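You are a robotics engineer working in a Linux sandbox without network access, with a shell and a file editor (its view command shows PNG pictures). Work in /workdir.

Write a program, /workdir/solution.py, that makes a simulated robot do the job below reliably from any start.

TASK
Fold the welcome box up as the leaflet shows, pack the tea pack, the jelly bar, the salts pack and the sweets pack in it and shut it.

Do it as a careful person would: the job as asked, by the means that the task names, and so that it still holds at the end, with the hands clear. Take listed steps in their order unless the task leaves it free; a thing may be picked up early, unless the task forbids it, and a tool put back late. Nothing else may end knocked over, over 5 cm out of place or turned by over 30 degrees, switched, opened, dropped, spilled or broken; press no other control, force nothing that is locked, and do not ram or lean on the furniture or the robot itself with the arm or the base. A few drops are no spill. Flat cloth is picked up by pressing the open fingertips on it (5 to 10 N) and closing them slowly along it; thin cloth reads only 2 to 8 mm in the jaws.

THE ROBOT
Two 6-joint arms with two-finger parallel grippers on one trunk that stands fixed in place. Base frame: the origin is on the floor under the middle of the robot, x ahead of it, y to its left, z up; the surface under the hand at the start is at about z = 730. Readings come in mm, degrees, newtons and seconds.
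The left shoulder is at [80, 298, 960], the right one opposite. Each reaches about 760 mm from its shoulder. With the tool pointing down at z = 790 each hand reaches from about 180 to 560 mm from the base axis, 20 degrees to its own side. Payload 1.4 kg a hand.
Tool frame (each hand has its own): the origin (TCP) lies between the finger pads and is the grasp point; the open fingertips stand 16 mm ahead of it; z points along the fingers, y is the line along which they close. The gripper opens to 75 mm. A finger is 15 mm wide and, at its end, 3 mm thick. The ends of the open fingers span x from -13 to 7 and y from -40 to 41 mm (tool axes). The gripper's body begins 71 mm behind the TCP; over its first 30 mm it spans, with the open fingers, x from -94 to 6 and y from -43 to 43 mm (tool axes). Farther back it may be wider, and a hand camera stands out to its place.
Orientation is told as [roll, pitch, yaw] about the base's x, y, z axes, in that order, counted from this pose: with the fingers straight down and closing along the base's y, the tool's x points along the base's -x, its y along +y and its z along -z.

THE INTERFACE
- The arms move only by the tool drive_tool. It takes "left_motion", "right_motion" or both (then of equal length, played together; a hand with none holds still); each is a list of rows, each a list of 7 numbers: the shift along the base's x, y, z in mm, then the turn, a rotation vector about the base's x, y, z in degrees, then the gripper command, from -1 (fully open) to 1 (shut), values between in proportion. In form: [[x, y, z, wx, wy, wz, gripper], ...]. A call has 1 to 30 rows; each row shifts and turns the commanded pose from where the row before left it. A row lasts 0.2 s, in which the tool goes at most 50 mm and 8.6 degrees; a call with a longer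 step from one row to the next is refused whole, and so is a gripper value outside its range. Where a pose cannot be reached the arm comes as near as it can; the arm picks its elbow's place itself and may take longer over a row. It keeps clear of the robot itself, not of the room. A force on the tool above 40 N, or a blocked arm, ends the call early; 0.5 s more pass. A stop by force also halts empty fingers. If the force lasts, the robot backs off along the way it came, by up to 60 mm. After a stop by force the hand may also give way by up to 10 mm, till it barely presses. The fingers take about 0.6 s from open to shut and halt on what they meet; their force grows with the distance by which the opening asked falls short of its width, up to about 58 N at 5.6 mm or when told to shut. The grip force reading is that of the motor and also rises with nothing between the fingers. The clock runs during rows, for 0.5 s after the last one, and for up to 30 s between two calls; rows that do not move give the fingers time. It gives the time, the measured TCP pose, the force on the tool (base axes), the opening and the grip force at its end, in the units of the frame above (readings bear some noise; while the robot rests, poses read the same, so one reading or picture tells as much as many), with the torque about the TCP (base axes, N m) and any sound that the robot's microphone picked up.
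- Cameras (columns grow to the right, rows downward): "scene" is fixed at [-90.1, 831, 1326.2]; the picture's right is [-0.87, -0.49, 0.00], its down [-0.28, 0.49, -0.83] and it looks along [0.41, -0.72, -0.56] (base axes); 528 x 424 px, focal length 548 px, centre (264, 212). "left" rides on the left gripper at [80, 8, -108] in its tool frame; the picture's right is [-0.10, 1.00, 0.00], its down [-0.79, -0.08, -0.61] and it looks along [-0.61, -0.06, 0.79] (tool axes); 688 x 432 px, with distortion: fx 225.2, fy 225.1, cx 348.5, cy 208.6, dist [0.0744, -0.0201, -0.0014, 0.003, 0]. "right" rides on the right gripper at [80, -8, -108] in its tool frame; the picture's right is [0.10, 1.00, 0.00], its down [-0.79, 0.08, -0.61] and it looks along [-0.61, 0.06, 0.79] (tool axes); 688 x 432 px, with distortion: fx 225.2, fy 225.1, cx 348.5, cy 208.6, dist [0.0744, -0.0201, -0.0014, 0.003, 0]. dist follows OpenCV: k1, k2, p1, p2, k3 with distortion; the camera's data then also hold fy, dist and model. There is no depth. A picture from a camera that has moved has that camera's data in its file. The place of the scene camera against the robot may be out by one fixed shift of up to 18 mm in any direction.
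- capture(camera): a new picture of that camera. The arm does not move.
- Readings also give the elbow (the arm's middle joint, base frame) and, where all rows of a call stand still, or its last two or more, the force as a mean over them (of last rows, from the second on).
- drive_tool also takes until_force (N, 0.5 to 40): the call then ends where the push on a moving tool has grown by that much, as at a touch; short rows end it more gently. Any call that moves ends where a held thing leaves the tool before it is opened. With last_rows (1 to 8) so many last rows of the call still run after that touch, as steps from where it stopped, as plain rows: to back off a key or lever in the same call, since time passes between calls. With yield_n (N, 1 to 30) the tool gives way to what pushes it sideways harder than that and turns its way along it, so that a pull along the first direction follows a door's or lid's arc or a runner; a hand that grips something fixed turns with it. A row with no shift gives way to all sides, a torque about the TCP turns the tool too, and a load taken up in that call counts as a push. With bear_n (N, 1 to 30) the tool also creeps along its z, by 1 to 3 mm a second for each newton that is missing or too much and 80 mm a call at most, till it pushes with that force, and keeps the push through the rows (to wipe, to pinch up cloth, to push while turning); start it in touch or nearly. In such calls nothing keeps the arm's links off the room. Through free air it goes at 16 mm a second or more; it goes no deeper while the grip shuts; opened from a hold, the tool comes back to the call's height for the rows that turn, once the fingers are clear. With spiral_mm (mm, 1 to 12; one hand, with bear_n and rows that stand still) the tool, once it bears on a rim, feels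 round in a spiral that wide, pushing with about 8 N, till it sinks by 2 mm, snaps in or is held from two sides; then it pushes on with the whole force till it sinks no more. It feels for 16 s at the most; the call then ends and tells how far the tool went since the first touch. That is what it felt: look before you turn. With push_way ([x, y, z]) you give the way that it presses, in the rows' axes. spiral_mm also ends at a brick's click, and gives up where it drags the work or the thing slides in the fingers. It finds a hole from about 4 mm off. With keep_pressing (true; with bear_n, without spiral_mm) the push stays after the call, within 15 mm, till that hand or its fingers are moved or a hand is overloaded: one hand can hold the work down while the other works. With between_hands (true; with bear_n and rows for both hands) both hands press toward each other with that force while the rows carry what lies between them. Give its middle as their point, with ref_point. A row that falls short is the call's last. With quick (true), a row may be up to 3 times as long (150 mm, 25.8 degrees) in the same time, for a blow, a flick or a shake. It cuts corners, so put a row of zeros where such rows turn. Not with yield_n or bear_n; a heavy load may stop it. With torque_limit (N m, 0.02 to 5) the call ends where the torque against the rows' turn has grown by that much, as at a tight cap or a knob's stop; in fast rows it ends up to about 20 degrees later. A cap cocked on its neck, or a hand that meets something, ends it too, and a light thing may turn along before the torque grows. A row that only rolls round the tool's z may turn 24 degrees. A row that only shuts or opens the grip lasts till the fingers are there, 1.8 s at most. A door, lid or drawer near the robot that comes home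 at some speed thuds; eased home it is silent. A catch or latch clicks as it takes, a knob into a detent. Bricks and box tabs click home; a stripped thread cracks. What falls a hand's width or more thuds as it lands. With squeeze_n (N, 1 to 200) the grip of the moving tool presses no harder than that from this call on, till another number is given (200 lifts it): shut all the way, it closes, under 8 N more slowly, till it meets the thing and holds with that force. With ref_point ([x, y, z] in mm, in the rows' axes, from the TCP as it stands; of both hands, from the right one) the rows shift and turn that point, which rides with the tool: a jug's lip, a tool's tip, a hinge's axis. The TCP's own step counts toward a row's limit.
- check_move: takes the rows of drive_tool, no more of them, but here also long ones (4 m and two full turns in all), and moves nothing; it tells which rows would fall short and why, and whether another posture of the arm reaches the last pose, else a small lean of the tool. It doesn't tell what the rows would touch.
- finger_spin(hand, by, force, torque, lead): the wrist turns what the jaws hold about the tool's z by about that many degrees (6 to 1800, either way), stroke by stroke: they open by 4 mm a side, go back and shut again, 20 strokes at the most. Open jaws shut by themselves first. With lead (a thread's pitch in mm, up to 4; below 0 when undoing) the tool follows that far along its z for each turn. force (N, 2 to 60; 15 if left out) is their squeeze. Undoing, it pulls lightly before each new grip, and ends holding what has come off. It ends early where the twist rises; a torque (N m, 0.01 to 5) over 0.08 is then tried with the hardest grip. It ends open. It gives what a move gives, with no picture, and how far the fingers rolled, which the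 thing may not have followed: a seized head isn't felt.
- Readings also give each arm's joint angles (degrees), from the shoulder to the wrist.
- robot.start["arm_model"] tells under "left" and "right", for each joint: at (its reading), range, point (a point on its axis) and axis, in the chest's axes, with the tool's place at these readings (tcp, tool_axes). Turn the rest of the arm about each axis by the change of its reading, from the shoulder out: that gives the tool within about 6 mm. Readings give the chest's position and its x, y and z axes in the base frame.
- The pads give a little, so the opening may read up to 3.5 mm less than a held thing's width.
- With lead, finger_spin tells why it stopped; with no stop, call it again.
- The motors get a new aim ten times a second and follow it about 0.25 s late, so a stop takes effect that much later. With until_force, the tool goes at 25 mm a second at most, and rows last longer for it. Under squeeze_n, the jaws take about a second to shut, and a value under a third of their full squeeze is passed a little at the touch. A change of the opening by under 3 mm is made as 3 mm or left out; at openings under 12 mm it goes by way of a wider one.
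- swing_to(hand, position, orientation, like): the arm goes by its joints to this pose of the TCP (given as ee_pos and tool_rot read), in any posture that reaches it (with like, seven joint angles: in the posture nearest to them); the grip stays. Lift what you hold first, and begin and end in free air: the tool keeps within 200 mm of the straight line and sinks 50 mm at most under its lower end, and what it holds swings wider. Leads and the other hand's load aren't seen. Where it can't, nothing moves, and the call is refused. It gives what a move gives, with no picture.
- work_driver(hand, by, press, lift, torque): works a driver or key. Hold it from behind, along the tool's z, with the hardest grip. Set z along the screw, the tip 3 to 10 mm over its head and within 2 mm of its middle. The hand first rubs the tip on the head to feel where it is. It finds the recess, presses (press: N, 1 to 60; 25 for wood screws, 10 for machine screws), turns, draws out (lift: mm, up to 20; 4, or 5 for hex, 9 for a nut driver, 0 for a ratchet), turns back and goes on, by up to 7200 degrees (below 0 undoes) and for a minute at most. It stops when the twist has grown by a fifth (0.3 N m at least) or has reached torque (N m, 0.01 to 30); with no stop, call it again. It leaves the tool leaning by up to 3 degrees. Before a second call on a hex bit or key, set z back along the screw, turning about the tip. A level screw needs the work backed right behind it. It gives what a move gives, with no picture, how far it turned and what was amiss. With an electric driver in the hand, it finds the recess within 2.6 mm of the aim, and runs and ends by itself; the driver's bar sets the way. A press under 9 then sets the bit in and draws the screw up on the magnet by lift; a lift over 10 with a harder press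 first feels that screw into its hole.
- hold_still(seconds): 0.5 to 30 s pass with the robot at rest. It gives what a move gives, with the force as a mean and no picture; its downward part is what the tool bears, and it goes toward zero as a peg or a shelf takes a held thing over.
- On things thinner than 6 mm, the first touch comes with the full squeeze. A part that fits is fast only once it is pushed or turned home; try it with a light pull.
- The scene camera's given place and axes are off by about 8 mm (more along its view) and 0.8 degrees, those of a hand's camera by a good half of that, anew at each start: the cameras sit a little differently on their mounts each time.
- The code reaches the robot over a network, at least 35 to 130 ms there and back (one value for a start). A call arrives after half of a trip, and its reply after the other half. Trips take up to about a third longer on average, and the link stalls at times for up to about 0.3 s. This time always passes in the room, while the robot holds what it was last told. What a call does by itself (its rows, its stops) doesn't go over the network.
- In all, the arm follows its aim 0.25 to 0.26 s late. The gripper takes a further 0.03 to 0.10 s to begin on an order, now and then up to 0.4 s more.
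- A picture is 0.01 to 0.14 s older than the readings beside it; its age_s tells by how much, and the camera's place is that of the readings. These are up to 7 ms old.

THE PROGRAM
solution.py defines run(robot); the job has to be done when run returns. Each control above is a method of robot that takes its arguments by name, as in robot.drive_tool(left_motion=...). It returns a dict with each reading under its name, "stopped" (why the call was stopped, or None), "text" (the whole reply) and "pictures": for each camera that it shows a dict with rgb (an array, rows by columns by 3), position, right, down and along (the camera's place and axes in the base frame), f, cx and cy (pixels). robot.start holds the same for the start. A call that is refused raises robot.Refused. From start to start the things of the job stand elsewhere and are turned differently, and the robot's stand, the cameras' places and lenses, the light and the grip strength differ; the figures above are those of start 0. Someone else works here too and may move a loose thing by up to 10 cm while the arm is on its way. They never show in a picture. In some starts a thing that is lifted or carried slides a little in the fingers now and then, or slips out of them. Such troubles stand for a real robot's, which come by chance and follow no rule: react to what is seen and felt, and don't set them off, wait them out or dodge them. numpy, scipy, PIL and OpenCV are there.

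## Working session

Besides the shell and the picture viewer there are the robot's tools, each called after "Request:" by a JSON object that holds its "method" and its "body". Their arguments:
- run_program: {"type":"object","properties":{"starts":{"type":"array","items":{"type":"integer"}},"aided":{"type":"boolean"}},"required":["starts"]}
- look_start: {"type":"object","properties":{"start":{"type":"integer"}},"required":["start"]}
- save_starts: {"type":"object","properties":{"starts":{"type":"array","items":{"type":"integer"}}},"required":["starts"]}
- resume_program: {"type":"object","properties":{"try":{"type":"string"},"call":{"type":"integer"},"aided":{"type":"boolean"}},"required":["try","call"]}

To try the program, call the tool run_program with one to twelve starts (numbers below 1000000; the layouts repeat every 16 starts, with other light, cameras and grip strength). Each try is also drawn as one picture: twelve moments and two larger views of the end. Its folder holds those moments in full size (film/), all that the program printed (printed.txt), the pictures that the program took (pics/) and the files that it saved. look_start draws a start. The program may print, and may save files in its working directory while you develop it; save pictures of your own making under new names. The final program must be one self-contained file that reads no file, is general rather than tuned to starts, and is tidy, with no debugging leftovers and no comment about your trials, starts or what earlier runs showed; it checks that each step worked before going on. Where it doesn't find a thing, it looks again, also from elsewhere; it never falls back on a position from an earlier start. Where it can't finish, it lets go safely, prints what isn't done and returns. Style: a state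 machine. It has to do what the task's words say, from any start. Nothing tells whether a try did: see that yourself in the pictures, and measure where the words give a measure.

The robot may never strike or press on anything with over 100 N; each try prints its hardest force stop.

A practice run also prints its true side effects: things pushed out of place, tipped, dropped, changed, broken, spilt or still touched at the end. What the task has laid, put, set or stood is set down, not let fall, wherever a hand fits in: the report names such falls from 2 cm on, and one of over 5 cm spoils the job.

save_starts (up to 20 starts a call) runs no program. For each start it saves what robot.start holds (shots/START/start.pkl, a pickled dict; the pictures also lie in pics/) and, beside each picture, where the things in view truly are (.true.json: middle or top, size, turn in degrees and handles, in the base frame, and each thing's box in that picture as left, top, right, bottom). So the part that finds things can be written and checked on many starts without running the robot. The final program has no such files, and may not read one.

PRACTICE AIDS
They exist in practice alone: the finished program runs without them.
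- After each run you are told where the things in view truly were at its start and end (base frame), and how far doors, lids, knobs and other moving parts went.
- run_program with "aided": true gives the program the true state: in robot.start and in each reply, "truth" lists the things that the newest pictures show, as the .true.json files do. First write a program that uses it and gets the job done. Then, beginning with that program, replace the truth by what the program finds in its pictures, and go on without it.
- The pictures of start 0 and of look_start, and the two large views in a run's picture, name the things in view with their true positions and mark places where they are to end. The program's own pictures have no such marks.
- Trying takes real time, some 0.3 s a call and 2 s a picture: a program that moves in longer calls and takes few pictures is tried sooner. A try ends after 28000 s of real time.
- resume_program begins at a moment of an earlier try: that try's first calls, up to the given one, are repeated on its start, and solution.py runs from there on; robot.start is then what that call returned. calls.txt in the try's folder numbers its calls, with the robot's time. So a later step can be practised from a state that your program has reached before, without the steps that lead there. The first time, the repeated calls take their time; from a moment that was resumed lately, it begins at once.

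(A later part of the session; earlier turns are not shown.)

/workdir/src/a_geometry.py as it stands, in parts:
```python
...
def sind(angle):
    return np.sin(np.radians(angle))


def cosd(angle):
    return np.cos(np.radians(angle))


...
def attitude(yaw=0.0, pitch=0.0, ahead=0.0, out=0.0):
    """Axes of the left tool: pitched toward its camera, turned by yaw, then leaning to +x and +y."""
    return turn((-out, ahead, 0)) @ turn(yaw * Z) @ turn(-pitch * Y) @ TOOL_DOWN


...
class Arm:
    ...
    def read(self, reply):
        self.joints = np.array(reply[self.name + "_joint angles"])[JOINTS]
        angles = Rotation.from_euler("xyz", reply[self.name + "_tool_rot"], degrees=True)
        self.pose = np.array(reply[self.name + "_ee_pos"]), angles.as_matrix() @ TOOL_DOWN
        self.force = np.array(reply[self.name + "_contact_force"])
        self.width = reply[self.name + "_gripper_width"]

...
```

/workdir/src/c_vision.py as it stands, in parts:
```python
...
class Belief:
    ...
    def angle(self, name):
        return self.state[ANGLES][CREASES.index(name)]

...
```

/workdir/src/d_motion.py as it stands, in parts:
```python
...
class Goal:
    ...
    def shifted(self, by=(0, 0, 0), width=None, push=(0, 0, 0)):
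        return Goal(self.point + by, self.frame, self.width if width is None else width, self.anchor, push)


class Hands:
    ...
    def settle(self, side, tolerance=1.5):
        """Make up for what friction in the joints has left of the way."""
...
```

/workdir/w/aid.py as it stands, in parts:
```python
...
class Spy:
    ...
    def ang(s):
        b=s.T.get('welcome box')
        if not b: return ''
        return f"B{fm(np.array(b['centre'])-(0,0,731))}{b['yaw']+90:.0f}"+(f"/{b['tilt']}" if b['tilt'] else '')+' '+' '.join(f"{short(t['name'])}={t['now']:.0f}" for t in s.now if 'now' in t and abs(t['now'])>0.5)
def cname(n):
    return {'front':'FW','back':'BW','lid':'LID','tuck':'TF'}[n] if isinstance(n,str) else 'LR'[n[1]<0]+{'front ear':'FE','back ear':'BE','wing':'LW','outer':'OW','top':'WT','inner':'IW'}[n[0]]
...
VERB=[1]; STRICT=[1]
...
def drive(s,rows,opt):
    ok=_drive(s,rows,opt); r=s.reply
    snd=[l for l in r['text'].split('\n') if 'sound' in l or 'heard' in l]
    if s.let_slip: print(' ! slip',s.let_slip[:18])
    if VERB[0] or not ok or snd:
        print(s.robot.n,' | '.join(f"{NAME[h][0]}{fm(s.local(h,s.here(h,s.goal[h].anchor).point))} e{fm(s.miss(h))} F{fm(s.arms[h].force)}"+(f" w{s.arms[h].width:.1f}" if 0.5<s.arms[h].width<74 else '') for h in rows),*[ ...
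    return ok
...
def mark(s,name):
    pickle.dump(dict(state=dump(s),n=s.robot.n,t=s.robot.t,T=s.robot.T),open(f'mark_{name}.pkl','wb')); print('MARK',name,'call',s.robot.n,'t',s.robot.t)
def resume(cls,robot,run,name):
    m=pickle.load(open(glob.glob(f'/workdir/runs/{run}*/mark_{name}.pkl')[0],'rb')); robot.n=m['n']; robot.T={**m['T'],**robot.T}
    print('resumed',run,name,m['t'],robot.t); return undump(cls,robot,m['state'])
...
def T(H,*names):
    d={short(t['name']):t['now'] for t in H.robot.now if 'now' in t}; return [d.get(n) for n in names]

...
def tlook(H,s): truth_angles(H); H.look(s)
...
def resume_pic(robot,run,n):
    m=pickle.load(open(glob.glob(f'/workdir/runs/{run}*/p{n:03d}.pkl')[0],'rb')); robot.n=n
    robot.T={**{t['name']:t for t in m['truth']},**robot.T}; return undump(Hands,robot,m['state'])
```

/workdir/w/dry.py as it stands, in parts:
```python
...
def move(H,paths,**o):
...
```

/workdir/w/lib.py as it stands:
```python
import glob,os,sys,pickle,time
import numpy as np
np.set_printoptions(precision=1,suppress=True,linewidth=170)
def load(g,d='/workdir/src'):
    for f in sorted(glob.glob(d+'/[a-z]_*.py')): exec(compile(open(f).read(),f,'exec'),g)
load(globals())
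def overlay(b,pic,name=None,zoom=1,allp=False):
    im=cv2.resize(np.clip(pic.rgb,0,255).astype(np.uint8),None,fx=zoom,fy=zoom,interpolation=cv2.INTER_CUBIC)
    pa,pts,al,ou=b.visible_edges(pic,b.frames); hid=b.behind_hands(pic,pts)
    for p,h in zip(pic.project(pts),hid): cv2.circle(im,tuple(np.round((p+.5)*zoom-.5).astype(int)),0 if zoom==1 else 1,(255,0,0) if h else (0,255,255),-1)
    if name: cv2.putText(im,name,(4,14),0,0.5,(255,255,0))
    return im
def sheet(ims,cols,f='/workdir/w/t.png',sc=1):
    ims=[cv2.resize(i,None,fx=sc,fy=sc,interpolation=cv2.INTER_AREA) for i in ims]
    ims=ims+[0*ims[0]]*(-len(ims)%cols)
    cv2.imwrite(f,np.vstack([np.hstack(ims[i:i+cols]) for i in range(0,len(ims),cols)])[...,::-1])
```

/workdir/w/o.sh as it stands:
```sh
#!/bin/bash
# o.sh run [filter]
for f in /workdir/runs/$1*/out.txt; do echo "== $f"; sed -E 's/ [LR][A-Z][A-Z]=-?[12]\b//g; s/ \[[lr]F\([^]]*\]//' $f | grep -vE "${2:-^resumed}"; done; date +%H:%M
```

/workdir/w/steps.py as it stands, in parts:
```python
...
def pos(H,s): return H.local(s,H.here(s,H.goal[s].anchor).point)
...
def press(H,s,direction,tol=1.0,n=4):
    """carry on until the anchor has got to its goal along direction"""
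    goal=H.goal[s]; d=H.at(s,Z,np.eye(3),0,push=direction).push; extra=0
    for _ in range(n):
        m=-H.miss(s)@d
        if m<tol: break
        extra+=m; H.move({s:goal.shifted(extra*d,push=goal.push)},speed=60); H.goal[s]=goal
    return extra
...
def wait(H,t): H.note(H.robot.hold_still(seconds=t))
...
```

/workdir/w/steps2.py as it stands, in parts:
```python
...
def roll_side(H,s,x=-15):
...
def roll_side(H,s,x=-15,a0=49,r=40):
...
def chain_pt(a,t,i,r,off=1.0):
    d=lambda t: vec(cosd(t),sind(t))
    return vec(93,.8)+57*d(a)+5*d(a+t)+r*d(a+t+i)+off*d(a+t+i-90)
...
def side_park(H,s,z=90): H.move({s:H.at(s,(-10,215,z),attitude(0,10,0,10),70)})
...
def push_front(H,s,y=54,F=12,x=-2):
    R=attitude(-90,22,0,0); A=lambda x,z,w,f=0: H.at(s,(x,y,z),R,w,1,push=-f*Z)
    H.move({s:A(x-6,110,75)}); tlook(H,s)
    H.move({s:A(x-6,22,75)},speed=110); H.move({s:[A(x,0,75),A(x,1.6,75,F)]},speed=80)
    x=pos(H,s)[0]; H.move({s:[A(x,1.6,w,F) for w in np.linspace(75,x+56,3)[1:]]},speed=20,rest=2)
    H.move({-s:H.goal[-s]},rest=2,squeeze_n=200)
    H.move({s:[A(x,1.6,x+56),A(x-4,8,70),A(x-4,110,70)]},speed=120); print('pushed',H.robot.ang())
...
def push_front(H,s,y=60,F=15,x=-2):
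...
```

```bash
cd /workdir; w/o.sh 058 | cut -c1-170
```

```text
== /workdir/runs/058_start13/out.txt
72 r(-85 158 75) e(1 -2 0) F(0 0 0) w49.2 B(421 -14 0)-11 RFE=23 RBE=11 FW=41 RLW=-18 BW=70
73  look r 253/357 d (2 0 1) P (423 -11 730 -11) FW~42 BW~71 RFE~23 RBE~11 RLW~-19 | B(421 -14 0)-11 RFE=23 RBE=11 FW=41 RLW=-18 BW=70
74 r(-71 109 27) e(-3 -1 -1) F(0 0 1) w49.2 B(421 -14 0)-11 RFE=23 FW=41 RBE=11 BW=70 RLW=-18
75 r(-65 104 33) e(4 2 5) F(0 0 0) w1.2 B(429 -9 2)-12/2 RFE=13 FW=55 RBE=11 BW=70 RLW=-18
76 r(-46 104 34) e(6 2 3) F(-1 1 1) w1.2 B(389 -9 2)-21/1 RFE=6 RBE=11 FW=98 RLW=-18 BW=70
77 r(-29 104 21) e(6 2 0) F(1 -1 2) w1.2 B(380 1 0)-13 RBE=11 FW=138 RLW=-18 BW=71
78 l(-23 46 48) e(1 1 3) F(0 1 0) B(380 1 0)-13 FW=138 RBE=11 BW=71
79 l(-40 49 20) e(-15 7 -5) F(-2 0 2) B(380 1 0)-13 FW=138 RBE=11 BW=71
80 r(-9 144 45) e(-1 0 0) F(0 1 0) w30.0 B(410 -35 10)-9/10 RFE=7 FW=91 RBE=11
81 l(-54 62 -1) e(-25 23 -23) F(0 0 2) B(410 -35 10)-9/10 RFE=7 FW=91 RBE=11
82 l(-57 62 -2) e(-28 24 -24) F(1 -1 11) B(410 -35 10)-9/10 RFE=7 FW=91 RBE=11
83 l(-62 63 -5) e(-33 26 -27) F(2 -3 19) B(410 -35 10)-9/10 RFE=7 FW=91 RBE=11
B(410 -35 10)-9/10 RFE=7 FW=91 RBE=11
85 l(-81 32 89) e(2 0 -1) F(1 0 0) B(413 -37 10)-11/10 RFE=8 FW=91 RBE=11 RLW=-18
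86  look l 6/254 d (6 0 3) P (380 1 730 -14) FW~91 BW~71 RFE~8 RBE~11 RLW~-18 | B(413 -37 10)-11/10 RFE=8 FW=91 RBE=11 RLW=-18
14:22
```

```bash
cd /workdir; cat >> w/steps2.py <<'E'
def clamp_goal(H,o,w,z,f=0,y=90.5): return H.at(o,(-3,y,z),attitude(0,30),w,push=(.2*f,0,-f))
def clamp_down(H,o,first=True):
    if first: H.move({o:clamp_goal(H,o,50,95,y=95)})
    tlook(H,o)
    H.move({o:[clamp_goal(H,o,34,70,y=95),clamp_goal(H,o,34,18,y=95),clamp_goal(H,o,16,14,y=92)]},speed=80); H.settle(o,1); H.move({o:[clamp_goal(H,o,16,2,y=91),clamp_goal(H,o,16,1.6,12,y=91)]},speed=80)
def pull_back(H,s,top=96):
    a0=H.belief.angle('back')
    def A(a,up=0): return H.at(s,vec(56+219*cosd(a),35,219*sind(a)+up),attitude(0,np.interp(a,[50,95],[34,18])),0,anchor=vec(6.5,0,-8))
    H.move({s:[H.at(s,(0,130,250),attitude(0,20),0),A(80,45),A(a0-6,50),A(a0-6)]})
    H.move({s:[A(a) for a in np.linspace(a0,top,4)]},speed=130,rest=1); press(H,s,-X,2,1)
    H.move({-s:clamp_goal(H,-s,16,1.6,5)}); H.move({-s:clamp_goal(H,-s,0,1.6,4)},rest=6,squeeze_n=4); H.move({-s:clamp_goal(H,-s,0,1.6,12)})
    H.move({s:[A(84),A(84,50),H.at(s,(-10,120,250),attitude(0,20),75)]}); print('pulled',H.robot.ang())
E
cat > solution.py <<'E'
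import sys; sys.path.insert(0,'/workdir/w')
from steps2 import *
@main
def run(robot,st):
    H=resume_pic(robot,'049_start13',161); VERB[0]=1
    clamp_down(H,LEFT,False); pull_back(H,RIGHT); push_front(H,RIGHT,to=53.5)
    H.move({RIGHT:H.at(RIGHT,(-20,190,115),attitude(-90,10),70)}); side_park(H,RIGHT); mark(H,'b'); tlook(H,RIGHT); roll_side(H,RIGHT,a0=32); mark(H,'s2')
E
```

```text
(no output)
```

Request:
{"method": "resume_program", "body": {"try": "049_start13", "call": 161, "aided": true}}

```text
start 13: the program ran to its end; ended at 351 s after 41 calls; force stops 0; side effects: welcome box is still touched; welcome box left back ear is still touched; picture: runs/059_start13/film.png
truly, at the start (base frame, mm): welcome box middle [361.0, -5.0, 731.0], turned -91.0 degrees; tea pack middle [442.0, 287.0, 738.0], turned -10.0 degrees; welcome box inside top [365.0, -6.0, 732.0], turned -91.0 degrees; jelly bar middle [342.0, 247.0, 738.0], turned -78.0 degrees; salts pack middle [350.0, -344.0, 738.0], turned 119.0 degrees; sweets pack middle [513.0, -325.0, 738.0], turned 50.0 degrees; welcome box right wall top middle [358.0, -158.0, 731.0], turned to 0.0 degrees (shut 90.0, open 0.0); welcome box right outer wall middle [359.0, -127.0, 731.0], turned to -0.0 degrees (shut 90.0, open 0.0); welcome box right inner wall middle [358.0, -189.0, 731.0], turned to 0.0 degrees (shut 90.0, open 0.0); welcome box right back ear middle [442.0, -122.0, 731.0], turned to 0.0 degrees (shut 90.0, open 0.0); welcome box right front ear middle [276.0, -120.0, 731.0], turned to -0.0 degrees (shut 90.0, open 0.0); welcome box left front ear middle [280.0, 111.0, 731.0], turned to -0.0 degrees (shut 90.0, open 0.0); welcome box left outer wall middle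 [363.0, 116.0, 731.0], turned to -0.0 degrees (shut 90.0, open 0.0); welcome box left wall top middle [363.0, 147.0, 731.0], turned to 0.0 degrees (shut 90.0, open 0.0); welcome box left inner wall middle [364.0, 178.0, 731.0], turned to 0.0 degrees (shut 90.0, open 0.0); welcome box back wall middle [445.0, -7.0, 731.0], turned to -0.0 degrees (shut 90.0, open 0.0)
truly, at the end (base frame, mm): welcome box middle [374.0, -1.0, 731.0], turned -100.0 degrees; tea pack middle [453.0, 377.0, 738.0], turned -11.0 degrees; welcome box inside top [378.0, -2.0, 732.0], turned -100.0 degrees; jelly bar middle [342.0, 379.0, 738.0], turned -78.0 degrees; salts pack middle [350.0, -344.0, 738.0], turned 119.0 degrees; sweets pack middle [513.0, -325.0, 738.0], turned 50.0 degrees; welcome box left outer wall middle [395.0, 118.0, 737.0], turned to 11.4 degrees (shut 90.0, open 0.0); welcome box left back ear middle [421.0, 82.0, 758.0], turned to 92.1 degrees (shut 90.0, open 0.0); welcome box right inner wall middle [355.0, -104.0, 793.0], turned to 58.0 degrees (shut 90.0, open 0.0); welcome box left wall top middle [401.0, 148.0, 743.0], turned to 0.7 degrees (shut 90.0, open 0.0); welcome box left front ear middle [323.0, 104.0, 765.0], turned to 80.7 degrees (shut 90.0, open 0.0); welcome box right wall top middle [351.0, -129.0, 778.0], turned to 43.6 degrees (shut 90.0, open 0.0); welcome box right lid wing middle [420.0, -116.0, 845.0], turned to -18.1 degrees (shut 90.0, open 0.0); welcome box right outer wall middle [354.0, -111.0, 754.0], turned to 50.5 degrees (shut 90.0, open 0.0); welcome box left inner wall middle [406.0, 177.0, 749.0], turned to 0.8 degrees (shut 90.0, open 0.0); welcome box right front ear middle [289.0, -83.0, 765.0], turned to 79.7 degrees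 (shut 90.0, open 0.0)
truly, parts that move: welcome box right wall top turns from 90 (shut) to 0 (open) degrees: 0 at the start, 0 to 86.7 on the way, 43.6 at the end; welcome box right outer wall turns from 90 (shut) to 0 (open) degrees: -0 at the start, -0 to 90.4 on the way, 50.5 at the end; welcome box right inner wall turns from 90 (shut) to 0 (open) degrees: 0 at the start, 0 to 103.5 on the way, 58 at the end; welcome box right back ear turns from 90 (shut) to 0 (open) degrees: 0 at the start, 0 to 90 on the way, 89.5 at the end; welcome box right front ear turns from 90 (shut) to 0 (open) degrees: -0 at the start, -0 to 91 on the way, 79.7 at the end; welcome box left front ear turns from 90 (shut) to 0 (open) degrees: -0 at the start, -0 to 93.2 on the way, 80.7 at the end; welcome box left outer wall turns from 90 (shut) to 0 (open) degrees: -0 at the start, -0 to 35.2 on the way, 11.4 at the end; welcome box left wall top turns from 90 (shut) to 0 (open) degrees: 0 at the start, 0 to 1.1 on the way, 0.7 at the end
```

```bash
cd /workdir; w/o.sh 059 | cut -c1-150
```

```text
== /workdir/runs/059_start13/out.txt
162  look l 136/236 d (-1 -3 -2) P (374 -4 731 -6) FW~69 BW~58 LFE~81 LBE~82 LOW~35 RFE~80 RBE~82 RLW~-18 ROW~37 | B(376 -5 0)-7 LFE=81 LBE=81 LOW=35 
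163 l(-3 95 15) e(0 3 1) F(-1 0 0) w15.6 B(376 -5 0)-7 LOW=35 LFE=81 LBE=81 FW=69 BW=58
164 l(-4 93 14) e(0 4 1) F(-1 1 0) w15.6 B(376 -5 0)-7 LOW=35 LFE=81 LBE=81 FW=69 BW=58
165 l(-3 91 14) e(0 3 1) F(0 0 0) w15.6 B(376 -5 0)-7 LOW=35 LFE=81 LBE=81 FW=69 BW=58
166 l(-6 93 1) e(-2 3 -1) F(-3 0 13) w15.6 B(376 -5 0)-7 LFE=81 LBE=81 FW=69 BW=58
167 r(189 34 173) e(-1 1 1) F(3 2 0) B(376 -5 0)-7 LFE=81 LBE=81 FW=69 BW=58 RLW=-18
168 r(42 36 217) e(8 -1 -1) F(1 0 0) B(374 -5 0)-8 LBE=81 TF=4 LFE=81 LID=4 BW=90 FW=69
169 r(38 35 217) e(14 -2 -1) F(3 0 1) B(372 -5 1)-10 LBE=81 TF=4 LFE=81 LID=4 BW=90 FW=69
170 l(-4 93 2) e(-1 3 1) F(-1 1 2) w15.6 B(370 -3 1)-11 LBE=81 TF=4 LFE=81 LID=5 BW=89 FW=69
171 l(-4 92 2) e(0 1 1) F(0 0 5) w1.9 B(368 1 0)-13 LOW=10 LBE=92 LFE=93 TF=4 LID=5 BW=89 FW=69
172 l(-4 92 1) e(-1 1 0) F(-3 -1 12) w1.9 B(368 1 0)-13 LOW=10 LBE=92 LFE=93 TF=4 LID=5 BW=89 FW=69
173 r(-10 119 247) e(0 1 -3) F(1 1 1) B(369 1 0)-13 LOW=10 LBE=92 LFE=93 BW=89 FW=69 TF=1
pulled B(369 1 0)-13 LOW=10 LBE=92 LFE=93 BW=89 FW=69 TF=1
174 r(-7 62 110) e(1 -2 0) F(0 0 0) B(369 1 0)-13 LOW=10 LBE=92 LFE=93 RFE=80 RLW=-18 BW=89 FW=69
175  look r 19/152 d (-1 2 -1) P (374 -5 731 -6) FW~69 BW~89 LFE~93 LBE~92 LOW~10 RFE~80 RBE~82 RLW~-18 ROW~37 | B(369 1 0)-13 LOW=10 LBE=92 LFE=93 RF
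176 r(-6 57 26) e(2 3 4) F(1 0 1) B(369 1 0)-13 RFE=80 LOW=10 LBE=92 LFE=93 ROW=34 RBE=85 FW=58
177 r(-5 58 2) e(-2 2 0) F(-3 0 14) B(369 1 0)-13 LOW=10 LBE=92 ROW=34 RFE=80 RBE=85 LFE=81 FW=3 BW=89
178 r(-8 58 2) e(-3 2 1) F(-4 0 15) w49.0 B(369 1 0)-13 LOW=10 LBE=92 ROW=34 RBE=85 RFE=80 LFE=81 FW=27 BW=89
179 r(-8 58 2) e(0 2 1) F(-2 1 14) w46.1 B(369 1 0)-13 LOW=10 LBE=92 ROW=34 RBE=85 RFE=80 LFE=81 FW=27 BW=89
180 l(-4 92 1) e(-1 1 0) F(-3 -1 9) w1.2 B(369 1 0)-13 LOW=10 LBE=92 ROW=34 RBE=85 RFE=80 LFE=81 FW=27 BW=89
181 l(-5 91 0) e(-2 1 -1) F(-4 0 15) w1.2 B(369 1 0)-13 LOW=10 LBE=92 ROW=34 RBE=85 RFE=80 LFE=81 FW=27 BW=89
182 r(-13 61 107) e(-1 -1 -3) F(0 -2 1) w70.1 B(369 1 0)-13 LOW=10 LBE=92 LFE=81 RFE=78 RLW=-18 BW=89 FW=27 RBE=85
pushed B(369 1 0)-13 LOW=10 LBE=92 LFE=81 RFE=78 RLW=-18 BW=89 FW=27 RBE=85
183 r(-20 189 114) e(0 1 -1) F(2 -1 0) w70.1 B(369 1 0)-13 LOW=10 LBE=92 LFE=81 BW=89 RLW=-18 FW=27
184 r(-12 214 89) e(-2 1 -1) F(0 0 0) w70.1 B(370 1 0)-13 LOW=10 LBE=92 LFE=81 BW=89 FW=27 RLW=-18
MARK b call 184 t 327.7
185  look r 47/191 d (8 0 4) P (374 -4 731 -6) FW~27 BW~90 LFE~81 LBE~92 LOW~10 RFE~80 RBE~82 RLW~-18 ROW~37 | B(370 1 0)-13 LOW=10 LBE=92 LFE=81 BW=8
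186 r(-1 208 48) e(-1 -1 0) F(0 0 0) B(370 1 0)-12 LOW=10 LBE=92 LFE=81 BW=89 FW=27
187 r(-2 191 46) e(-2 0 0) F(0 -1 0) B(370 1 0)-12 LOW=10 LBE=92 LFE=81 ROW=34 BW=89
188 r(-18 118 99) e(-3 1 0) F(0 0 -1) w47.5 B(370 1 0)-12 LOW=10 LBE=92 RIW=3 RWT=4 LFE=81 RLW=-18 ROW=70 RBE=88
189 r(-18 58 99) e(-2 3 2) F(-1 -1 0) w50.4 B(370 1 0)-12 RIW=14 LOW=10 LBE=92 RWT=23 LFE=81 RLW=-18 ROW=90 RBE=90 RFE=90
190 r(-18 49 88) e(-3 2 2) F(-2 -1 0) w53.5 B(370 1 0)-12 RIW=14 RWT=40 LOW=10 LBE=92 ROW=90 LFE=81 RBE=90 RLW=-18 RFE=91
191 r(-18 50 75) e(-3 1 1) F(0 1 2) w53.5 B(370 1 0)-12 RWT=55 RIW=12 LOW=10 LBE=92 ROW=90 RBE=90 LFE=81 RFE=91 RLW=-18
192 r(-19 56 62) e(-4 1 0) F(0 0 2) w43.0 B(370 1 0)-12 RWT=78 RIW=14 LOW=10 LBE=92 ROW=86 RBE=89 LFE=81 RFE=88 RLW=-18
193 r(-20 63 56) e(-5 0 0) F(2 0 3) w35.0 B(370 1 0)-12 RWT=87 RIW=20 ROW=80 LOW=10 LBE=92 RBE=89 RFE=81 LFE=81 RLW=-18
194 r(-20 64 53) e(-5 1 3) F(-1 -1 5) w35.0 B(370 1 0)-12 RWT=76 RIW=36 ROW=81 LOW=10 LBE=92 RBE=89 RFE=81 LFE=81 RLW=-18
195 r(-17 62 48) e(-1 2 5) F(-1 2 4) w29.5 B(370 1 0)-12 RWT=48 RIW=81 ROW=84 LOW=10 LBE=92 RBE=89 RFE=84 LFE=81 RLW=-18
196 r(-17 73 31) e(-2 -4 -1) F(0 0 0) w25.7 B(370 0 0)-12 ROW=89 RWT=76 RIW=98 LOW=10 LBE=92 RBE=90 RFE=90 LFE=81
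197 r(-15 74 26) e(0 2 3) F(0 0 1) w19.0 B(371 0 0)-12 ROW=89 RIW=98 RWT=76 LOW=10 LBE=92 RBE=90 RFE=90 LFE=81
198 r(-13 75 25) e(3 8 5) F(0 0 0) w12.0 B(371 0 0)-12 RIW=100 ROW=90 RWT=75 LOW=10 LBE=92 RBE=90 RFE=90 LFE=81
199 r(-8 81 25) e(8 9 6) F(2 3 0) w6.0 B(373 -1 0)-10 RIW=104 ROW=90 RWT=77 LOW=11 LBE=92 RBE=90 RFE=89 LFE=81
pinched B(373 -1 0)-10 RIW=104 ROW=90 RWT=77 LOW=11 LBE=92 RBE=90 RFE=89 LFE=81
MARK p call 199 t 347.7
200 r(-12 86 23) e(3 5 4) F(1 0 0) w24.0 B(374 -1 0)-10 ROW=90 RIW=103 RWT=76 LOW=11 LBE=92 RBE=90 RFE=89 LFE=81
201 r(-18 91 98) e(-3 0 -2) F(0 0 -1) w24.0 B(374 -1 0)-10 LOW=11 LBE=92 RIW=58 LFE=81 RWT=44 RLW=-18 ROW=50 RFE=80
202  look r 61/158 d (-2 -5 1) P (374 -5 731 -7) FW~27 BW~90 LFE~81 LBE~92 LOW~11 RFE~80 RBE~82 RLW~-18 ROW~52 RWT~44 RIW~58 | B(374 -1 0)-10 LOW=11 L
rest B(374 -1 0)-10 LOW=11 LBE=92 RIW=58 LFE=81 RWT=44 RLW=-18 ROW=50 RFE=80
MARK s2 call 202 t 350.8
14:26
```

```bash
cd /workdir; cat >> w/steps2.py <<'E'
def roll_side(H,s,x=-15,a0=36,r=28):
    def A(p,lean,w,f=(0,0),pitch=25,x=x): return H.at(s,vec(x,*p),attitude(0,pitch,0,lean),w,-1,push=(0,*f))
    def K(a,t,i,lean,w=None,f=0,y=94.5,inw=0,r=r):
        p=chain_pt(a,t,i,r)
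        if w is None: w=(y-p[0])/cosd(lean)
        return A(p,lean,w,f*vec(cosd(a+t+i+90),sind(a+t+i+90))-(inw,0))
    H.move({s:[A((207,85),55,70,pitch=15,x=0),A((200,44),58,0,pitch=15,x=0)]})
    H.move({s:[A(chain_pt(a0,0,0,32,14),58,0,pitch=20,x=0)]},speed=100)
    H.move({s:[K(a0+15,0,0,52,0,.3),K(68,2,2,40,0,.6),K(74,2,2,34,40,.6)]},speed=70)
    H.move({s:[K(88,5,4,32,40,1.2),K(91,14,10,30,40,3),K(91,30,12,26,42,3.2)]},speed=70)
    for k in ((90,48,11,24,None,3,101,.3),(90,66,11,26,None,3.2,98,.6),(90,82,12,26,None,3.4,96,.8),(90,95,14,24,None,3.8,95,.8),(90,90,35,16,None,3.5,94.5,.5),(90,88,55,7,None,2.8),(90,88,72,0,None,2),(90,88,84,0,None,1)):
        H.move({s:K(*k)},speed=50)
    G=lambda w,z=28,f=0: H.at(s,vec(x,90.5,z),attitude(0,25,0,0),w,push=(.2*f,0,-f))
    H.move({s:G(0)},rest=5,squeeze_n=12); print('pinched',H.robot.ang()); mark(H,'p')
    for z,f in ((26,14),(18,18)): H.move({s:G(0,z,f)},speed=60,rest=1)
    H.move({s:G(24,15,5)},rest=2); wait(H,3); print(H.robot.ang()); H.move({s:G(24,100)},speed=100,squeeze_n=200); tlook(H,s); print('rest',H.robot.ang())
E
cat > solution.py <<'E'
import sys; sys.path.insert(0,'/workdir/w')
from steps2 import *
@main
def run(robot,st):
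    H=resume(Hands,robot,'053_start13','b'); VERB[0]=1
    tlook(H,RIGHT); roll_side(H,RIGHT,a0=32); mark(H,'s2')
E
```

```text
(no output)
```

Request:
{"method": "resume_program", "body": {"try": "053_start13", "call": 180, "aided": true}}

```text
start 13: the program ran to its end; ended at 353 s after 20 calls; force stops 0; side effects: welcome box is still touched; welcome box left front ear is still touched; welcome box left back ear is still touched; welcome box left side is still touched; picture: runs/060_start13/film.png
truly, at the start (base frame, mm): welcome box middle [361.0, -5.0, 731.0], turned -91.0 degrees; tea pack middle [442.0, 287.0, 738.0], turned -10.0 degrees; welcome box inside top [365.0, -6.0, 732.0], turned -91.0 degrees; jelly bar middle [342.0, 247.0, 738.0], turned -78.0 degrees; salts pack middle [350.0, -344.0, 738.0], turned 119.0 degrees; sweets pack middle [513.0, -325.0, 738.0], turned 50.0 degrees; welcome box right wall top middle [358.0, -158.0, 731.0], turned to 0.0 degrees (shut 90.0, open 0.0); welcome box right outer wall middle [359.0, -127.0, 731.0], turned to -0.0 degrees (shut 90.0, open 0.0); welcome box right inner wall middle [358.0, -189.0, 731.0], turned to 0.0 degrees (shut 90.0, open 0.0); welcome box right back ear middle [442.0, -122.0, 731.0], turned to 0.0 degrees (shut 90.0, open 0.0); welcome box right front ear middle [276.0, -120.0, 731.0], turned to -0.0 degrees (shut 90.0, open 0.0); welcome box left front ear middle [280.0, 111.0, 731.0], turned to -0.0 degrees (shut 90.0, open 0.0); welcome box left outer wall middle [363.0, 116.0, 731.0], turned to -0.0 degrees (shut 90.0, open 0.0); welcome box left wall top middle [363.0, 147.0, 731.0], turned to 0.0 degrees (shut 90.0, open 0.0); welcome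 box left inner wall middle [364.0, 178.0, 731.0], turned to 0.0 degrees (shut 90.0, open 0.0); welcome box back wall middle [445.0, -7.0, 731.0], turned to -0.0 degrees (shut 90.0, open 0.0)
truly, at the end (base frame, mm): welcome box middle [377.0, -2.0, 731.0], turned -98.0 degrees; tea pack middle [453.0, 377.0, 738.0], turned -11.0 degrees; welcome box inside top [381.0, -3.0, 732.0], turned -98.0 degrees; jelly bar middle [342.0, 379.0, 738.0], turned -78.0 degrees; salts pack middle [350.0, -344.0, 738.0], turned 119.0 degrees; sweets pack middle [513.0, -325.0, 738.0], turned 50.0 degrees; welcome box left back ear middle [422.0, 83.0, 759.0], turned to 90.0 degrees (shut 90.0, open 0.0); welcome box left outer wall middle [394.0, 118.0, 735.0], turned to 8.3 degrees (shut 90.0, open 0.0); welcome box left front ear middle [355.0, 92.0, 760.0], turned to 89.8 degrees (shut 90.0, open 0.0); welcome box right wall top middle [364.0, -93.0, 789.0], turned to 77.2 degrees (shut 90.0, open 0.0); welcome box left wall top middle [398.0, 148.0, 740.0], turned to 0.8 degrees (shut 90.0, open 0.0); welcome box right inner wall middle [364.0, -90.0, 761.0], turned to 102.0 degrees (shut 90.0, open 0.0); welcome box right front ear middle [330.0, -88.0, 760.0], turned to 89.5 degrees (shut 90.0, open 0.0); welcome box right outer wall middle [364.0, -95.0, 760.0], turned to 89.6 degrees (shut 90.0, open 0.0); welcome box right lid wing middle [427.0, -116.0, 844.0], turned to -18.1 degrees (shut 90.0, open 0.0); welcome box left inner wall middle [402.0, 178.0, 745.0], turned to 0.9 degrees (shut 90.0, open 0.0)
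truly, parts that move: welcome box right wall top turns from 90 (shut) to 0 (open) degrees: 0 at the start, 0 to 85.7 on the way, 77.2 at the end; welcome box right outer wall turns from 90 (shut) to 0 (open) degrees: -0 at the start, -0 to 90.4 on the way, 89.6 at the end; welcome box right inner wall turns from 90 (shut) to 0 (open) degrees: 0 at the start, 0 to 107.8 on the way, 102 at the end; welcome box right back ear turns from 90 (shut) to 0 (open) degrees: 0 at the start, 0 to 90.1 on the way, 89.5 at the end; welcome box right front ear turns from 90 (shut) to 0 (open) degrees: -0 at the start, -0 to 92.8 on the way, 89.5 at the end; welcome box left front ear turns from 90 (shut) to 0 (open) degrees: -0 at the start, -0 to 90 on the way, 89.8 at the end; welcome box left outer wall turns from 90 (shut) to 0 (open) degrees: -0 at the start, -0 to 8.4 on the way, 8.3 at the end; welcome box left wall top turns from 90 (shut) to 0 (open) degrees: 0 at the start, 0 to 0.8 on the way, 0.8 at the end
```

```bash
cd /workdir; w/o.sh 060 | sed -E 's/ (LBE|LOW|LFE|RLW)=-?[0-9]+//g' | cut -c1-150
```

```text
== /workdir/runs/060_start13/out.txt
181  look r 137/261 d (3 0 3) P (375 -4 731 -6) FW~85 BW~90 LFE~90 LBE~90 LOW~8 RFE~80 RBE~82 RLW~-18 ROW~37 | B(376 -2 0)-8 BW=88 FW=85
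182 r(1 201 44) e(0 -1 0) F(-1 0 0) B(376 -2 0)-8 BW=88 ROW=27 FW=85
183 r(0 181 38) e(0 -1 -1) F(0 1 -1) B(376 -2 0)-8 ROW=27 BW=88 FW=85
184 r(-16 116 87) e(-1 1 -1) F(0 -1 0) w39.6 B(376 -2 0)-8 RIW=3 RWT=3 ROW=72 RFE=86 RBE=88
185 r(-16 68 85) e(-1 3 2) F(0 -1 2) w42.7 B(376 -2 0)-8 RWT=30 RIW=14 ROW=90 RFE=90 RBE=90
186 r(-16 63 77) e(-1 2 1) F(1 -1 2) w38.6 B(376 -2 0)-8 RWT=45 RIW=14 ROW=90 RFE=91 RBE=90
187 r(-16 60 68) e(-1 2 1) F(1 -1 2) w41.8 B(376 -2 0)-8 RWT=64 RIW=13 ROW=90 RFE=93 RBE=90
188 r(-16 60 58) e(-1 0 0) F(2 0 2) w41.8 B(376 -2 0)-8 RWT=75 RIW=24 ROW=90 RFE=92 RBE=90
189 r(-16 65 47) e(-2 -3 -3) F(0 0 1) w36.0 B(376 -2 0)-8 RWT=77 ROW=88 RFE=89 RIW=51 RBE=89
190 r(-17 71 39) e(-3 -6 -4) F(0 1 2) w31.0 B(376 -2 0)-8 RWT=77 ROW=89 RFE=89 RIW=74 RBE=89
191 r(-16 78 34) e(-2 -7 -2) F(2 1 -1) w24.5 B(376 -2 0)-8 RWT=77 ROW=89 RFE=89 RIW=91 RBE=89
192 r(-16 81 32) e(-1 -4 0) F(0 0 1) w17.5 B(376 -2 0)-8 RWT=76 ROW=89 RIW=98 RFE=90 RBE=90
193 r(-15 81 32) e(0 2 2) F(-1 1 2) w11.5 B(376 -2 0)-8 RWT=76 RIW=98 ROW=89 RFE=90 RBE=90
194 r(-14 87 32) e(1 4 4) F(0 1 2) w6.2 B(376 -2 0)-8 RWT=72 RIW=108 ROW=90 RFE=90 RBE=90
pinched B(376 -2 0)-8 RWT=72 RIW=108 ROW=90 RFE=90 RBE=90
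MARK p call 194 t 343.8
195 r(-15 88 30) e(1 3 4) F(-4 1 14) w6.2 B(376 -2 0)-8 RWT=77 RIW=103 ROW=90 RFE=90 RBE=90
196 r(-12 88 18) e(3 3 0) F(-3 1 14) w6.2 B(376 -2 0)-8 RIW=95 ROW=90 RFE=90 RWT=86 RBE=90
197 r(-19 94 8) e(-5 -3 -7) F(0 -1 0) w24.2 B(377 -2 0)-8 RFE=90 ROW=90 RIW=96 RWT=83 RBE=90
B(377 -2 0)-8 RFE=90 ROW=90 RIW=96 RWT=83 RBE=90
199 r(-16 92 98) e(-1 -1 -2) F(0 0 -1) w24.2 B(377 -2 0)-8 RWT=77 RIW=102 RFE=90 ROW=90
200  look r 77/213 d (-3 -1 0) P (375 -4 731 -7) FW~85 BW~89 LFE~90 LBE~90 LOW~8 RFE~90 RBE~82 RLW~-18 ROW~89 RWT~77 RIW~102 | B(377 -2 0)-8 RWT=77 RI
rest B(377 -2 0)-8 RWT=77 RIW=102 RFE=90 ROW=90
MARK s2 call 200 t 353.1
14:30
```

```bash
cd /workdir; python - <<'E'
s=open('w/aid.py').read()
s=s.replace("""snd=[l for l in r['text'].split('\\n') if 'sound' in l or 'heard' in l]""","""snd=[l[:150] for l in r['text'].split('\\n') if l.strip() and not l.startswith(('left','right','chest','time')) or re.search('sound|heard|click|thud|microph',l)]+[k for k in r if not re.match('left|right|chest|time|stopped|text|truth|pictures|regained',k)]""")
open('w/aid.py','w').write(s)
E
cat > solution.py <<'E'
import sys; sys.path.insert(0,'/workdir/w')
from steps2 import *
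@main
def run(robot,st):
    H=resume(Hands,robot,'060_start13','p'); VERB[0]=1; s=RIGHT; STRICT[0]=0
    G=lambda w,z=28,f=0,y=88: H.at(s,vec(-15,y,z),attitude(0,25,0,0),w,push=(.1*f,0,-f))
    H.move({s:G(0)},rest=2,squeeze_n=15)
    for z,f in ((28,14),(22,20),(16,24),(10,26)): H.move({s:G(0,z,f)},speed=60,rest=1)
    print(H.reply['text'][-500:])
    H.move({s:G(0,10,4)},speed=100); H.move({s:G(44,10)},rest=1); wait(H,3); print(H.robot.ang()); H.move({s:G(44,100)},speed=100,squeeze_n=200); tlook(H,s); wait(H,10); print(H.robot.ang()); mark(H,'l')
    H.move({LEFT:[clamp_goal(H,LEFT,0,1.6).shifted((6,0,0)),clamp_goal(H,LEFT,0,4).shifted((6,0,0)),clamp_goal(H,LEFT,30,5).shifted((6,0,0)),clamp_goal(H,LEFT,30,110)]}); wait(H,10); tlook(H,LEFT);tlook(H,s); mark(H,'free')
E
```

```text
(no output)
```

Request:
{"method": "resume_program", "body": {"try": "060_start13", "call": 194, "aided": true}}

```text
start 13: the program ran to its end; ended at 383 s after 15 calls; force stops 0; side effects: none; picture: runs/061_start13/film.png
truly, at the start (base frame, mm): welcome box middle [361.0, -5.0, 731.0], turned -91.0 degrees; tea pack middle [442.0, 287.0, 738.0], turned -10.0 degrees; welcome box inside top [365.0, -6.0, 732.0], turned -91.0 degrees; jelly bar middle [342.0, 247.0, 738.0], turned -78.0 degrees; salts pack middle [350.0, -344.0, 738.0], turned 119.0 degrees; sweets pack middle [513.0, -325.0, 738.0], turned 50.0 degrees; welcome box right wall top middle [358.0, -158.0, 731.0], turned to 0.0 degrees (shut 90.0, open 0.0); welcome box right outer wall middle [359.0, -127.0, 731.0], turned to -0.0 degrees (shut 90.0, open 0.0); welcome box right inner wall middle [358.0, -189.0, 731.0], turned to 0.0 degrees (shut 90.0, open 0.0); welcome box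 right back ear middle [442.0, -122.0, 731.0], turned to 0.0 degrees (shut 90.0, open 0.0); welcome box right front ear middle [276.0, -120.0, 731.0], turned to -0.0 degrees (shut 90.0, open 0.0); welcome box left front ear middle [280.0, 111.0, 731.0], turned to -0.0 degrees (shut 90.0, open 0.0); welcome box left outer wall middle [363.0, 116.0, 731.0], turned to -0.0 degrees (shut 90.0, open 0.0); welcome box left wall top middle [363.0, 147.0, 731.0], turned to 0.0 degrees (shut 90.0, open 0.0); welcome box left inner wall middle [364.0, 178.0, 731.0], turned to 0.0 degrees (shut 90.0, open 0.0); welcome box back wall middle [445.0, -7.0, 731.0], turned to -0.0 degrees (shut 90.0, open 0.0)
truly, at the end (base frame, mm): welcome box middle [376.0, 7.0, 731.0], turned -98.0 degrees; tea pack middle [453.0, 377.0, 738.0], turned -11.0 degrees; welcome box inside top [380.0, 7.0, 732.0], turned -98.0 degrees; jelly bar middle [342.0, 379.0, 738.0], turned -78.0 degrees; salts pack middle [350.0, -344.0, 738.0], turned 119.0 degrees; sweets pack middle [513.0, -325.0, 738.0], turned 50.0 degrees; welcome box right wall top middle [365.0, -83.0, 788.0], turned to 90.4 degrees (shut 90.0, open 0.0); welcome box left lid wing middle [450.0, 105.0, 845.0], turned to -0.3 degrees (shut 90.0, open 0.0); welcome box right lid wing middle [429.0, -106.0, 844.0], turned to -18.1 degrees (shut 90.0, open 0.0); welcome box right outer wall middle [364.0, -86.0, 760.0], turned to 89.5 degrees (shut 90.0, open 0.0); welcome box right inner wall middle [365.0, -80.0, 760.0], turned to 88.8 degrees (shut 90.0, open 0.0); welcome box right front ear middle [332.0, -79.0, 759.0], turned to 89.5 degrees (shut 90.0, open 0.0); welcome box right back ear middle [397.0, -87.0, 759.0], turned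 to 89.5 degrees (shut 90.0, open 0.0); welcome box left front ear middle [356.0, 106.0, 759.0], turned to 81.0 degrees (shut 90.0, open 0.0); welcome box left back ear middle [421.0, 97.0, 759.0], turned to 81.2 degrees (shut 90.0, open 0.0); welcome box lid middle [436.0, -1.0, 843.0], turned to 0.6 degrees (shut 90.0, open 0.0)
truly, parts that move: welcome box right wall top turns from 90 (shut) to 0 (open) degrees: 0 at the start, 0 to 91.7 on the way, 90.4 at the end; welcome box right outer wall turns from 90 (shut) to 0 (open) degrees: -0 at the start, -0 to 90.4 on the way, 89.5 at the end; welcome box right inner wall turns from 90 (shut) to 0 (open) degrees: 0 at the start, 0 to 107.8 on the way, 88.8 at the end; welcome box right back ear turns from 90 (shut) to 0 (open) degrees: 0 at the start, 0 to 90.1 on the way, 89.5 at the end; welcome box right front ear turns from 90 (shut) to 0 (open) degrees: -0 at the start, -0 to 92.8 on the way, 89.5 at the end; welcome box left front ear turns from 90 (shut) to 0 (open) degrees: -0 at the start, -0 to 90 on the way, 81 at the end; welcome box left outer wall turns from 90 (shut) to 0 (open) degrees: -0 at the start, -0 to 8.4 on the way, 8.3 at the end; welcome box left wall top turns from 90 (shut) to 0 (open) degrees: 0 at the start, 0 to 0.8 on the way, 0.8 at the end
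```

```bash
cd /workdir; w/o.sh 061 | sed -E 's/ (LBE|LOW|LFE|RLW)[=~]-?[0-9]+//g' | cut -c1-190
```

```text
== /workdir/runs/061_start13/out.txt
195 r(-15 86 32) e(1 2 4) F(0 0 3) w6.2 B(376 -2 0)-8 RWT=72 RIW=108 ROW=90 RFE=90 RBE=90
196 r(-15 88 31) e(0 0 3) F(0 1 13) w6.2 B(376 -2 0)-8 RWT=76 RIW=104 ROW=90 RFE=90 RBE=90
197 r(-15 88 18) e(0 0 -4) F(0 1 14) w6.2 B(376 -2 0)-8 RIW=92 ROW=90 RFE=89 RWT=89 RBE=90 heard: click, click heard
198 r(-16 89 5) e(-1 0 -11) F(0 2 14) w6.2 B(376 -2 0)-8 ROW=90 RIW=89 RFE=90 RWT=92 RBE=90
199 r(-16 88 3) e(-1 0 -7) F(0 1 19) w6.2 B(376 -2 0)-8 ROW=90 RIW=89 RFE=90 RWT=92 RBE=90
lbow: [184.9, 198.1, 1183.1]
right_ee_pos: [346.3, -93.8, 745.1]
right_tool_rot: [-0.4, -22.8, -6.8]
right_contact_force: [0.0, 0.7, 18.7]
right_wrist_torque: [-0.01, -0.11, -0.06]
right_gripper_width: 6.2
right_grasp_force: 12.4
right_joint angles: [38.7, 31.8, 0.0, 123.6, 8.4, 106.4, 43.2]
right_elbow: [184.0, -199.9, 1184.1]
right joints allow a turn about the tool's z of: [70.0, -170.0]
chest position: [-0.3, -0.1, 959.8]
chest axes: [[1.0, 0.0, 0.0004], [0.0, 1.0, 0.0], [-0.0004, 0.0, 1.0]]
200 r(-13 86 6) e(2 2 -4) F(1 1 -1) w6.2 B(377 -2 0)-8 ROW=90 RIW=89 RFE=90 RWT=92 RBE=90
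201 r(-16 91 7) e(-1 -2 -3) F(0 -1 -1) w43.7 B(377 -2 0)-8 RFE=90 ROW=90 RIW=89 RWT=90 RBE=90
B(377 -2 0)-8 RFE=90 ROW=90 RIW=89 RWT=90 RBE=90
203 r(-16 90 96) e(-1 -2 -4) F(-1 0 -1) w43.7 B(377 -2 0)-8 RWT=90 RIW=89 ROW=90 RFE=90
204  look r 144/218 d (-3 -1 0) P (375 -4 731 -7) FW~85 BW~90 RFE~90 RBE~82 ROW~90 RWT~91 RIW~89 | B(377 -2 0)-8 RWT=90 RIW=89 ROW=90 RFE=90
B(377 -2 0)-8 RWT=90 RIW=89 ROW=90 RFE=90
MARK l call 205 t 369.2
206 l(-2 94 108) e(1 3 -2) F(1 -1 -1) w29.5 B(376 7 0)-8 RWT=90 ROW=90 RIW=89 RFE=90 RBE=90
208  look l 113/202 d (1 -8 -1) P (375 -4 731 -7) FW~86 BW~90 RFE~90 RBE~90 ROW~89 RWT~90 RIW~89 | B(376 7 0)-8 RWT=90 ROW=90 RIW=89 RFE=90 RBE=90
209  look r 179/222 d (0 -8 -1) P (375 -4 731 -7) FW~86 BW~90 RFE~90 RBE~90 ROW~90 RWT~90 RIW~89 | B(376 7 0)-8 RWT=90 ROW=90 RIW=89 RFE=90 RBE=90
MARK free call 209 t 382.5
14:34
```

```bash
cd /workdir; cat >> w/steps2.py <<'E'
def roll_side(H,s,x=-15,a0=36,r=28,sq=(15,24,32)):
    def A(p,lean,w,f=(0,0),pitch=25,x=x): return H.at(s,vec(x,*p),attitude(0,pitch,0,lean),w,-1,push=(0,*f))
    def K(a,t,i,lean,w=None,f=0,y=94.5,inw=0,r=r):
        p=chain_pt(a,t,i,r)
        if w is None: w=(y-p[0])/cosd(lean)
        return A(p,lean,w,f*vec(cosd(a+t+i+90),sind(a+t+i+90))-(inw,0))
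    H.move({s:[A((207,85),55,70,pitch=15,x=0),A((200,44),58,0,pitch=15,x=0)]})
    H.move({s:[A(chain_pt(a0,0,0,32,14),58,0,pitch=20,x=0)]},speed=100)
    H.move({s:[K(a0+15,0,0,52,0,.3),K(68,2,2,40,0,.6),K(74,2,2,34,40,.6)]},speed=70)
    H.move({s:[K(88,5,4,32,40,1.2),K(91,14,10,30,40,3),K(91,30,12,26,42,3.2)]},speed=70)
    for k in ((90,48,11,24,None,3,101,.3),(90,66,11,26,None,3.2,98,.6),(90,80,16,26,None,3.2,96,.8),(90,80,38,20,None,2.6,94.5,.5),(90,80,60,10,None,2),(90,80,80,2,None,1.5),(90,78,96,0,None,1)):
        H.move({s:K(*k)},speed=50)
    G=lambda w,z=28,f=0: H.at(s,vec(x,90,z),attitude(0,25,0,0),w,push=(.1*f,0,-f))
    H.move({s:G(0)},rest=5,squeeze_n=sq[0]); print('pinched',H.robot.ang()); mark(H,'p')
    for q in sq:
        H.move({s:G(0,28)},rest=1,squeeze_n=q)
        for z,f in ((28,.9*q),(12,1.1*q)): H.move({s:G(0,z,f)},speed=80,rest=1)
        if 'heard' in H.reply or T(H,cname(('top',s)))[0]>88: break
        z=pos(H,s)[2]; H.move({s:G(0,z)},speed=100); H.move({s:G(9,z)}); H.move({s:G(9,28)},speed=60)
    H.move({s:G(0,10,4)},speed=100); H.move({s:G(40,12)},rest=1,squeeze_n=200); H.move({s:G(40,100)},speed=100); tlook(H,s); print('rest',H.robot.ang())
E
cat > solution.py <<'E'
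import sys; sys.path.insert(0,'/workdir/w')
from steps2 import *
@main
def run(robot,st):
    H=resume(Hands,robot,'043_start13','r2'); VERB[0]=1
    roll_side(H,RIGHT,a0=36,sq=(22,32)); mark(H,'s2')
E
```

```text
(no output)
```

Request:
{"method": "resume_program", "body": {"try": "043_start13", "call": 157, "aided": true}}

```text
start 13: the program ran to its end; ended at 307 s after 17 calls; force stops 0; side effects: welcome box is still touched; welcome box right inner is still touched; picture: runs/062_start13/film.png
truly, at the start (base frame, mm): welcome box middle [361.0, -5.0, 731.0], turned -91.0 degrees; tea pack middle [442.0, 287.0, 738.0], turned -10.0 degrees; welcome box inside top [365.0, -6.0, 732.0], turned -91.0 degrees; jelly bar middle [342.0, 247.0, 738.0], turned -78.0 degrees; salts pack middle [350.0, -344.0, 738.0], turned 119.0 degrees; sweets pack middle [513.0, -325.0, 738.0], turned 50.0 degrees; welcome box right wall top middle [358.0, -158.0, 731.0], turned to 0.0 degrees (shut 90.0, open 0.0); welcome box right outer wall middle [359.0, -127.0, 731.0], turned to -0.0 degrees (shut 90.0, open 0.0); welcome box right inner wall middle [358.0, -189.0, 731.0], turned to 0.0 degrees (shut 90.0, open 0.0); welcome box right back ear middle [442.0, -122.0, 731.0], turned to 0.0 degrees (shut 90.0, open 0.0); welcome box right front ear middle [276.0, -120.0, 731.0], turned to -0.0 degrees (shut 90.0, open 0.0); welcome box left front ear middle [280.0, 111.0, 731.0], turned to -0.0 degrees (shut 90.0, open 0.0); welcome box left outer wall middle [363.0, 116.0, 731.0], turned to -0.0 degrees (shut 90.0, open 0.0); welcome box left wall top middle [363.0, 147.0, 731.0], turned to 0.0 degrees (shut 90.0, open 0.0); welcome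 box left inner wall middle [364.0, 178.0, 731.0], turned to 0.0 degrees (shut 90.0, open 0.0); welcome box back wall middle [445.0, -7.0, 731.0], turned to -0.0 degrees (shut 90.0, open 0.0)
truly, at the end (base frame, mm): welcome box middle [376.0, -5.0, 731.0], turned -97.0 degrees; tea pack middle [453.0, 377.0, 738.0], turned -11.0 degrees; welcome box inside top [380.0, -6.0, 732.0], turned -97.0 degrees; jelly bar middle [342.0, 379.0, 738.0], turned -78.0 degrees; salts pack middle [350.0, -344.0, 738.0], turned 119.0 degrees; sweets pack middle [513.0, -325.0, 738.0], turned 50.0 degrees; welcome box right front ear middle [320.0, -80.0, 765.0], turned to 113.3 degrees (shut 90.0, open 0.0); welcome box right outer wall middle [365.0, -93.0, 759.0], turned to 99.9 degrees (shut 90.0, open 0.0); welcome box front wall middle [309.0, 3.0, 757.0], turned to 66.0 degrees (shut 90.0, open 0.0); welcome box left front ear middle [344.0, 94.0, 765.0], turned to 80.8 degrees (shut 90.0, open 0.0); welcome box right wall top middle [366.0, -87.0, 790.0], turned to 5.8 degrees (shut 90.0, open 0.0); welcome box left outer wall middle [391.0, 111.0, 748.0], turned to 35.2 degrees (shut 90.0, open 0.0); welcome box left back ear middle [436.0, 83.0, 767.0], turned to 81.0 degrees (shut 90.0, open 0.0); welcome box back wall middle [446.0, -14.0, 756.0], turned to 59.4 degrees (shut 90.0, open 0.0); welcome box right inner wall middle [367.0, -77.0, 818.0], turned to 5.1 degrees (shut 90.0, open 0.0); welcome box right back ear middle [415.0, -94.0, 766.0], turned to 108.7 degrees (shut 90.0, open 0.0)
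truly, parts that move: welcome box right wall top turns from 90 (shut) to 0 (open) degrees: 0 at the start, 0 to 10.3 on the way, 5.8 at the end; welcome box right outer wall turns from 90 (shut) to 0 (open) degrees: -0 at the start, -0 to 120 on the way, 99.9 at the end; welcome box right inner wall turns from 90 (shut) to 0 (open) degrees: 0 at the start, 0 to 8.8 on the way, 5.1 at the end; welcome box right back ear turns from 90 (shut) to 0 (open) degrees: 0 at the start, 0 to 139.7 on the way, 108.7 at the end; welcome box right front ear turns from 90 (shut) to 0 (open) degrees: -0 at the start, -0 to 145.3 on the way, 113.3 at the end; welcome box left front ear turns from 90 (shut) to 0 (open) degrees: -0 at the start, -0 to 80.8 on the way, 80.8 at the end; welcome box left outer wall turns from 90 (shut) to 0 (open) degrees: -0 at the start, -0 to 35.2 on the way, 35.2 at the end; welcome box left wall top turns from 90 (shut) to 0 (open) degrees: 0 at the start, 0 to 1.1 on the way, 1.1 at the end
```

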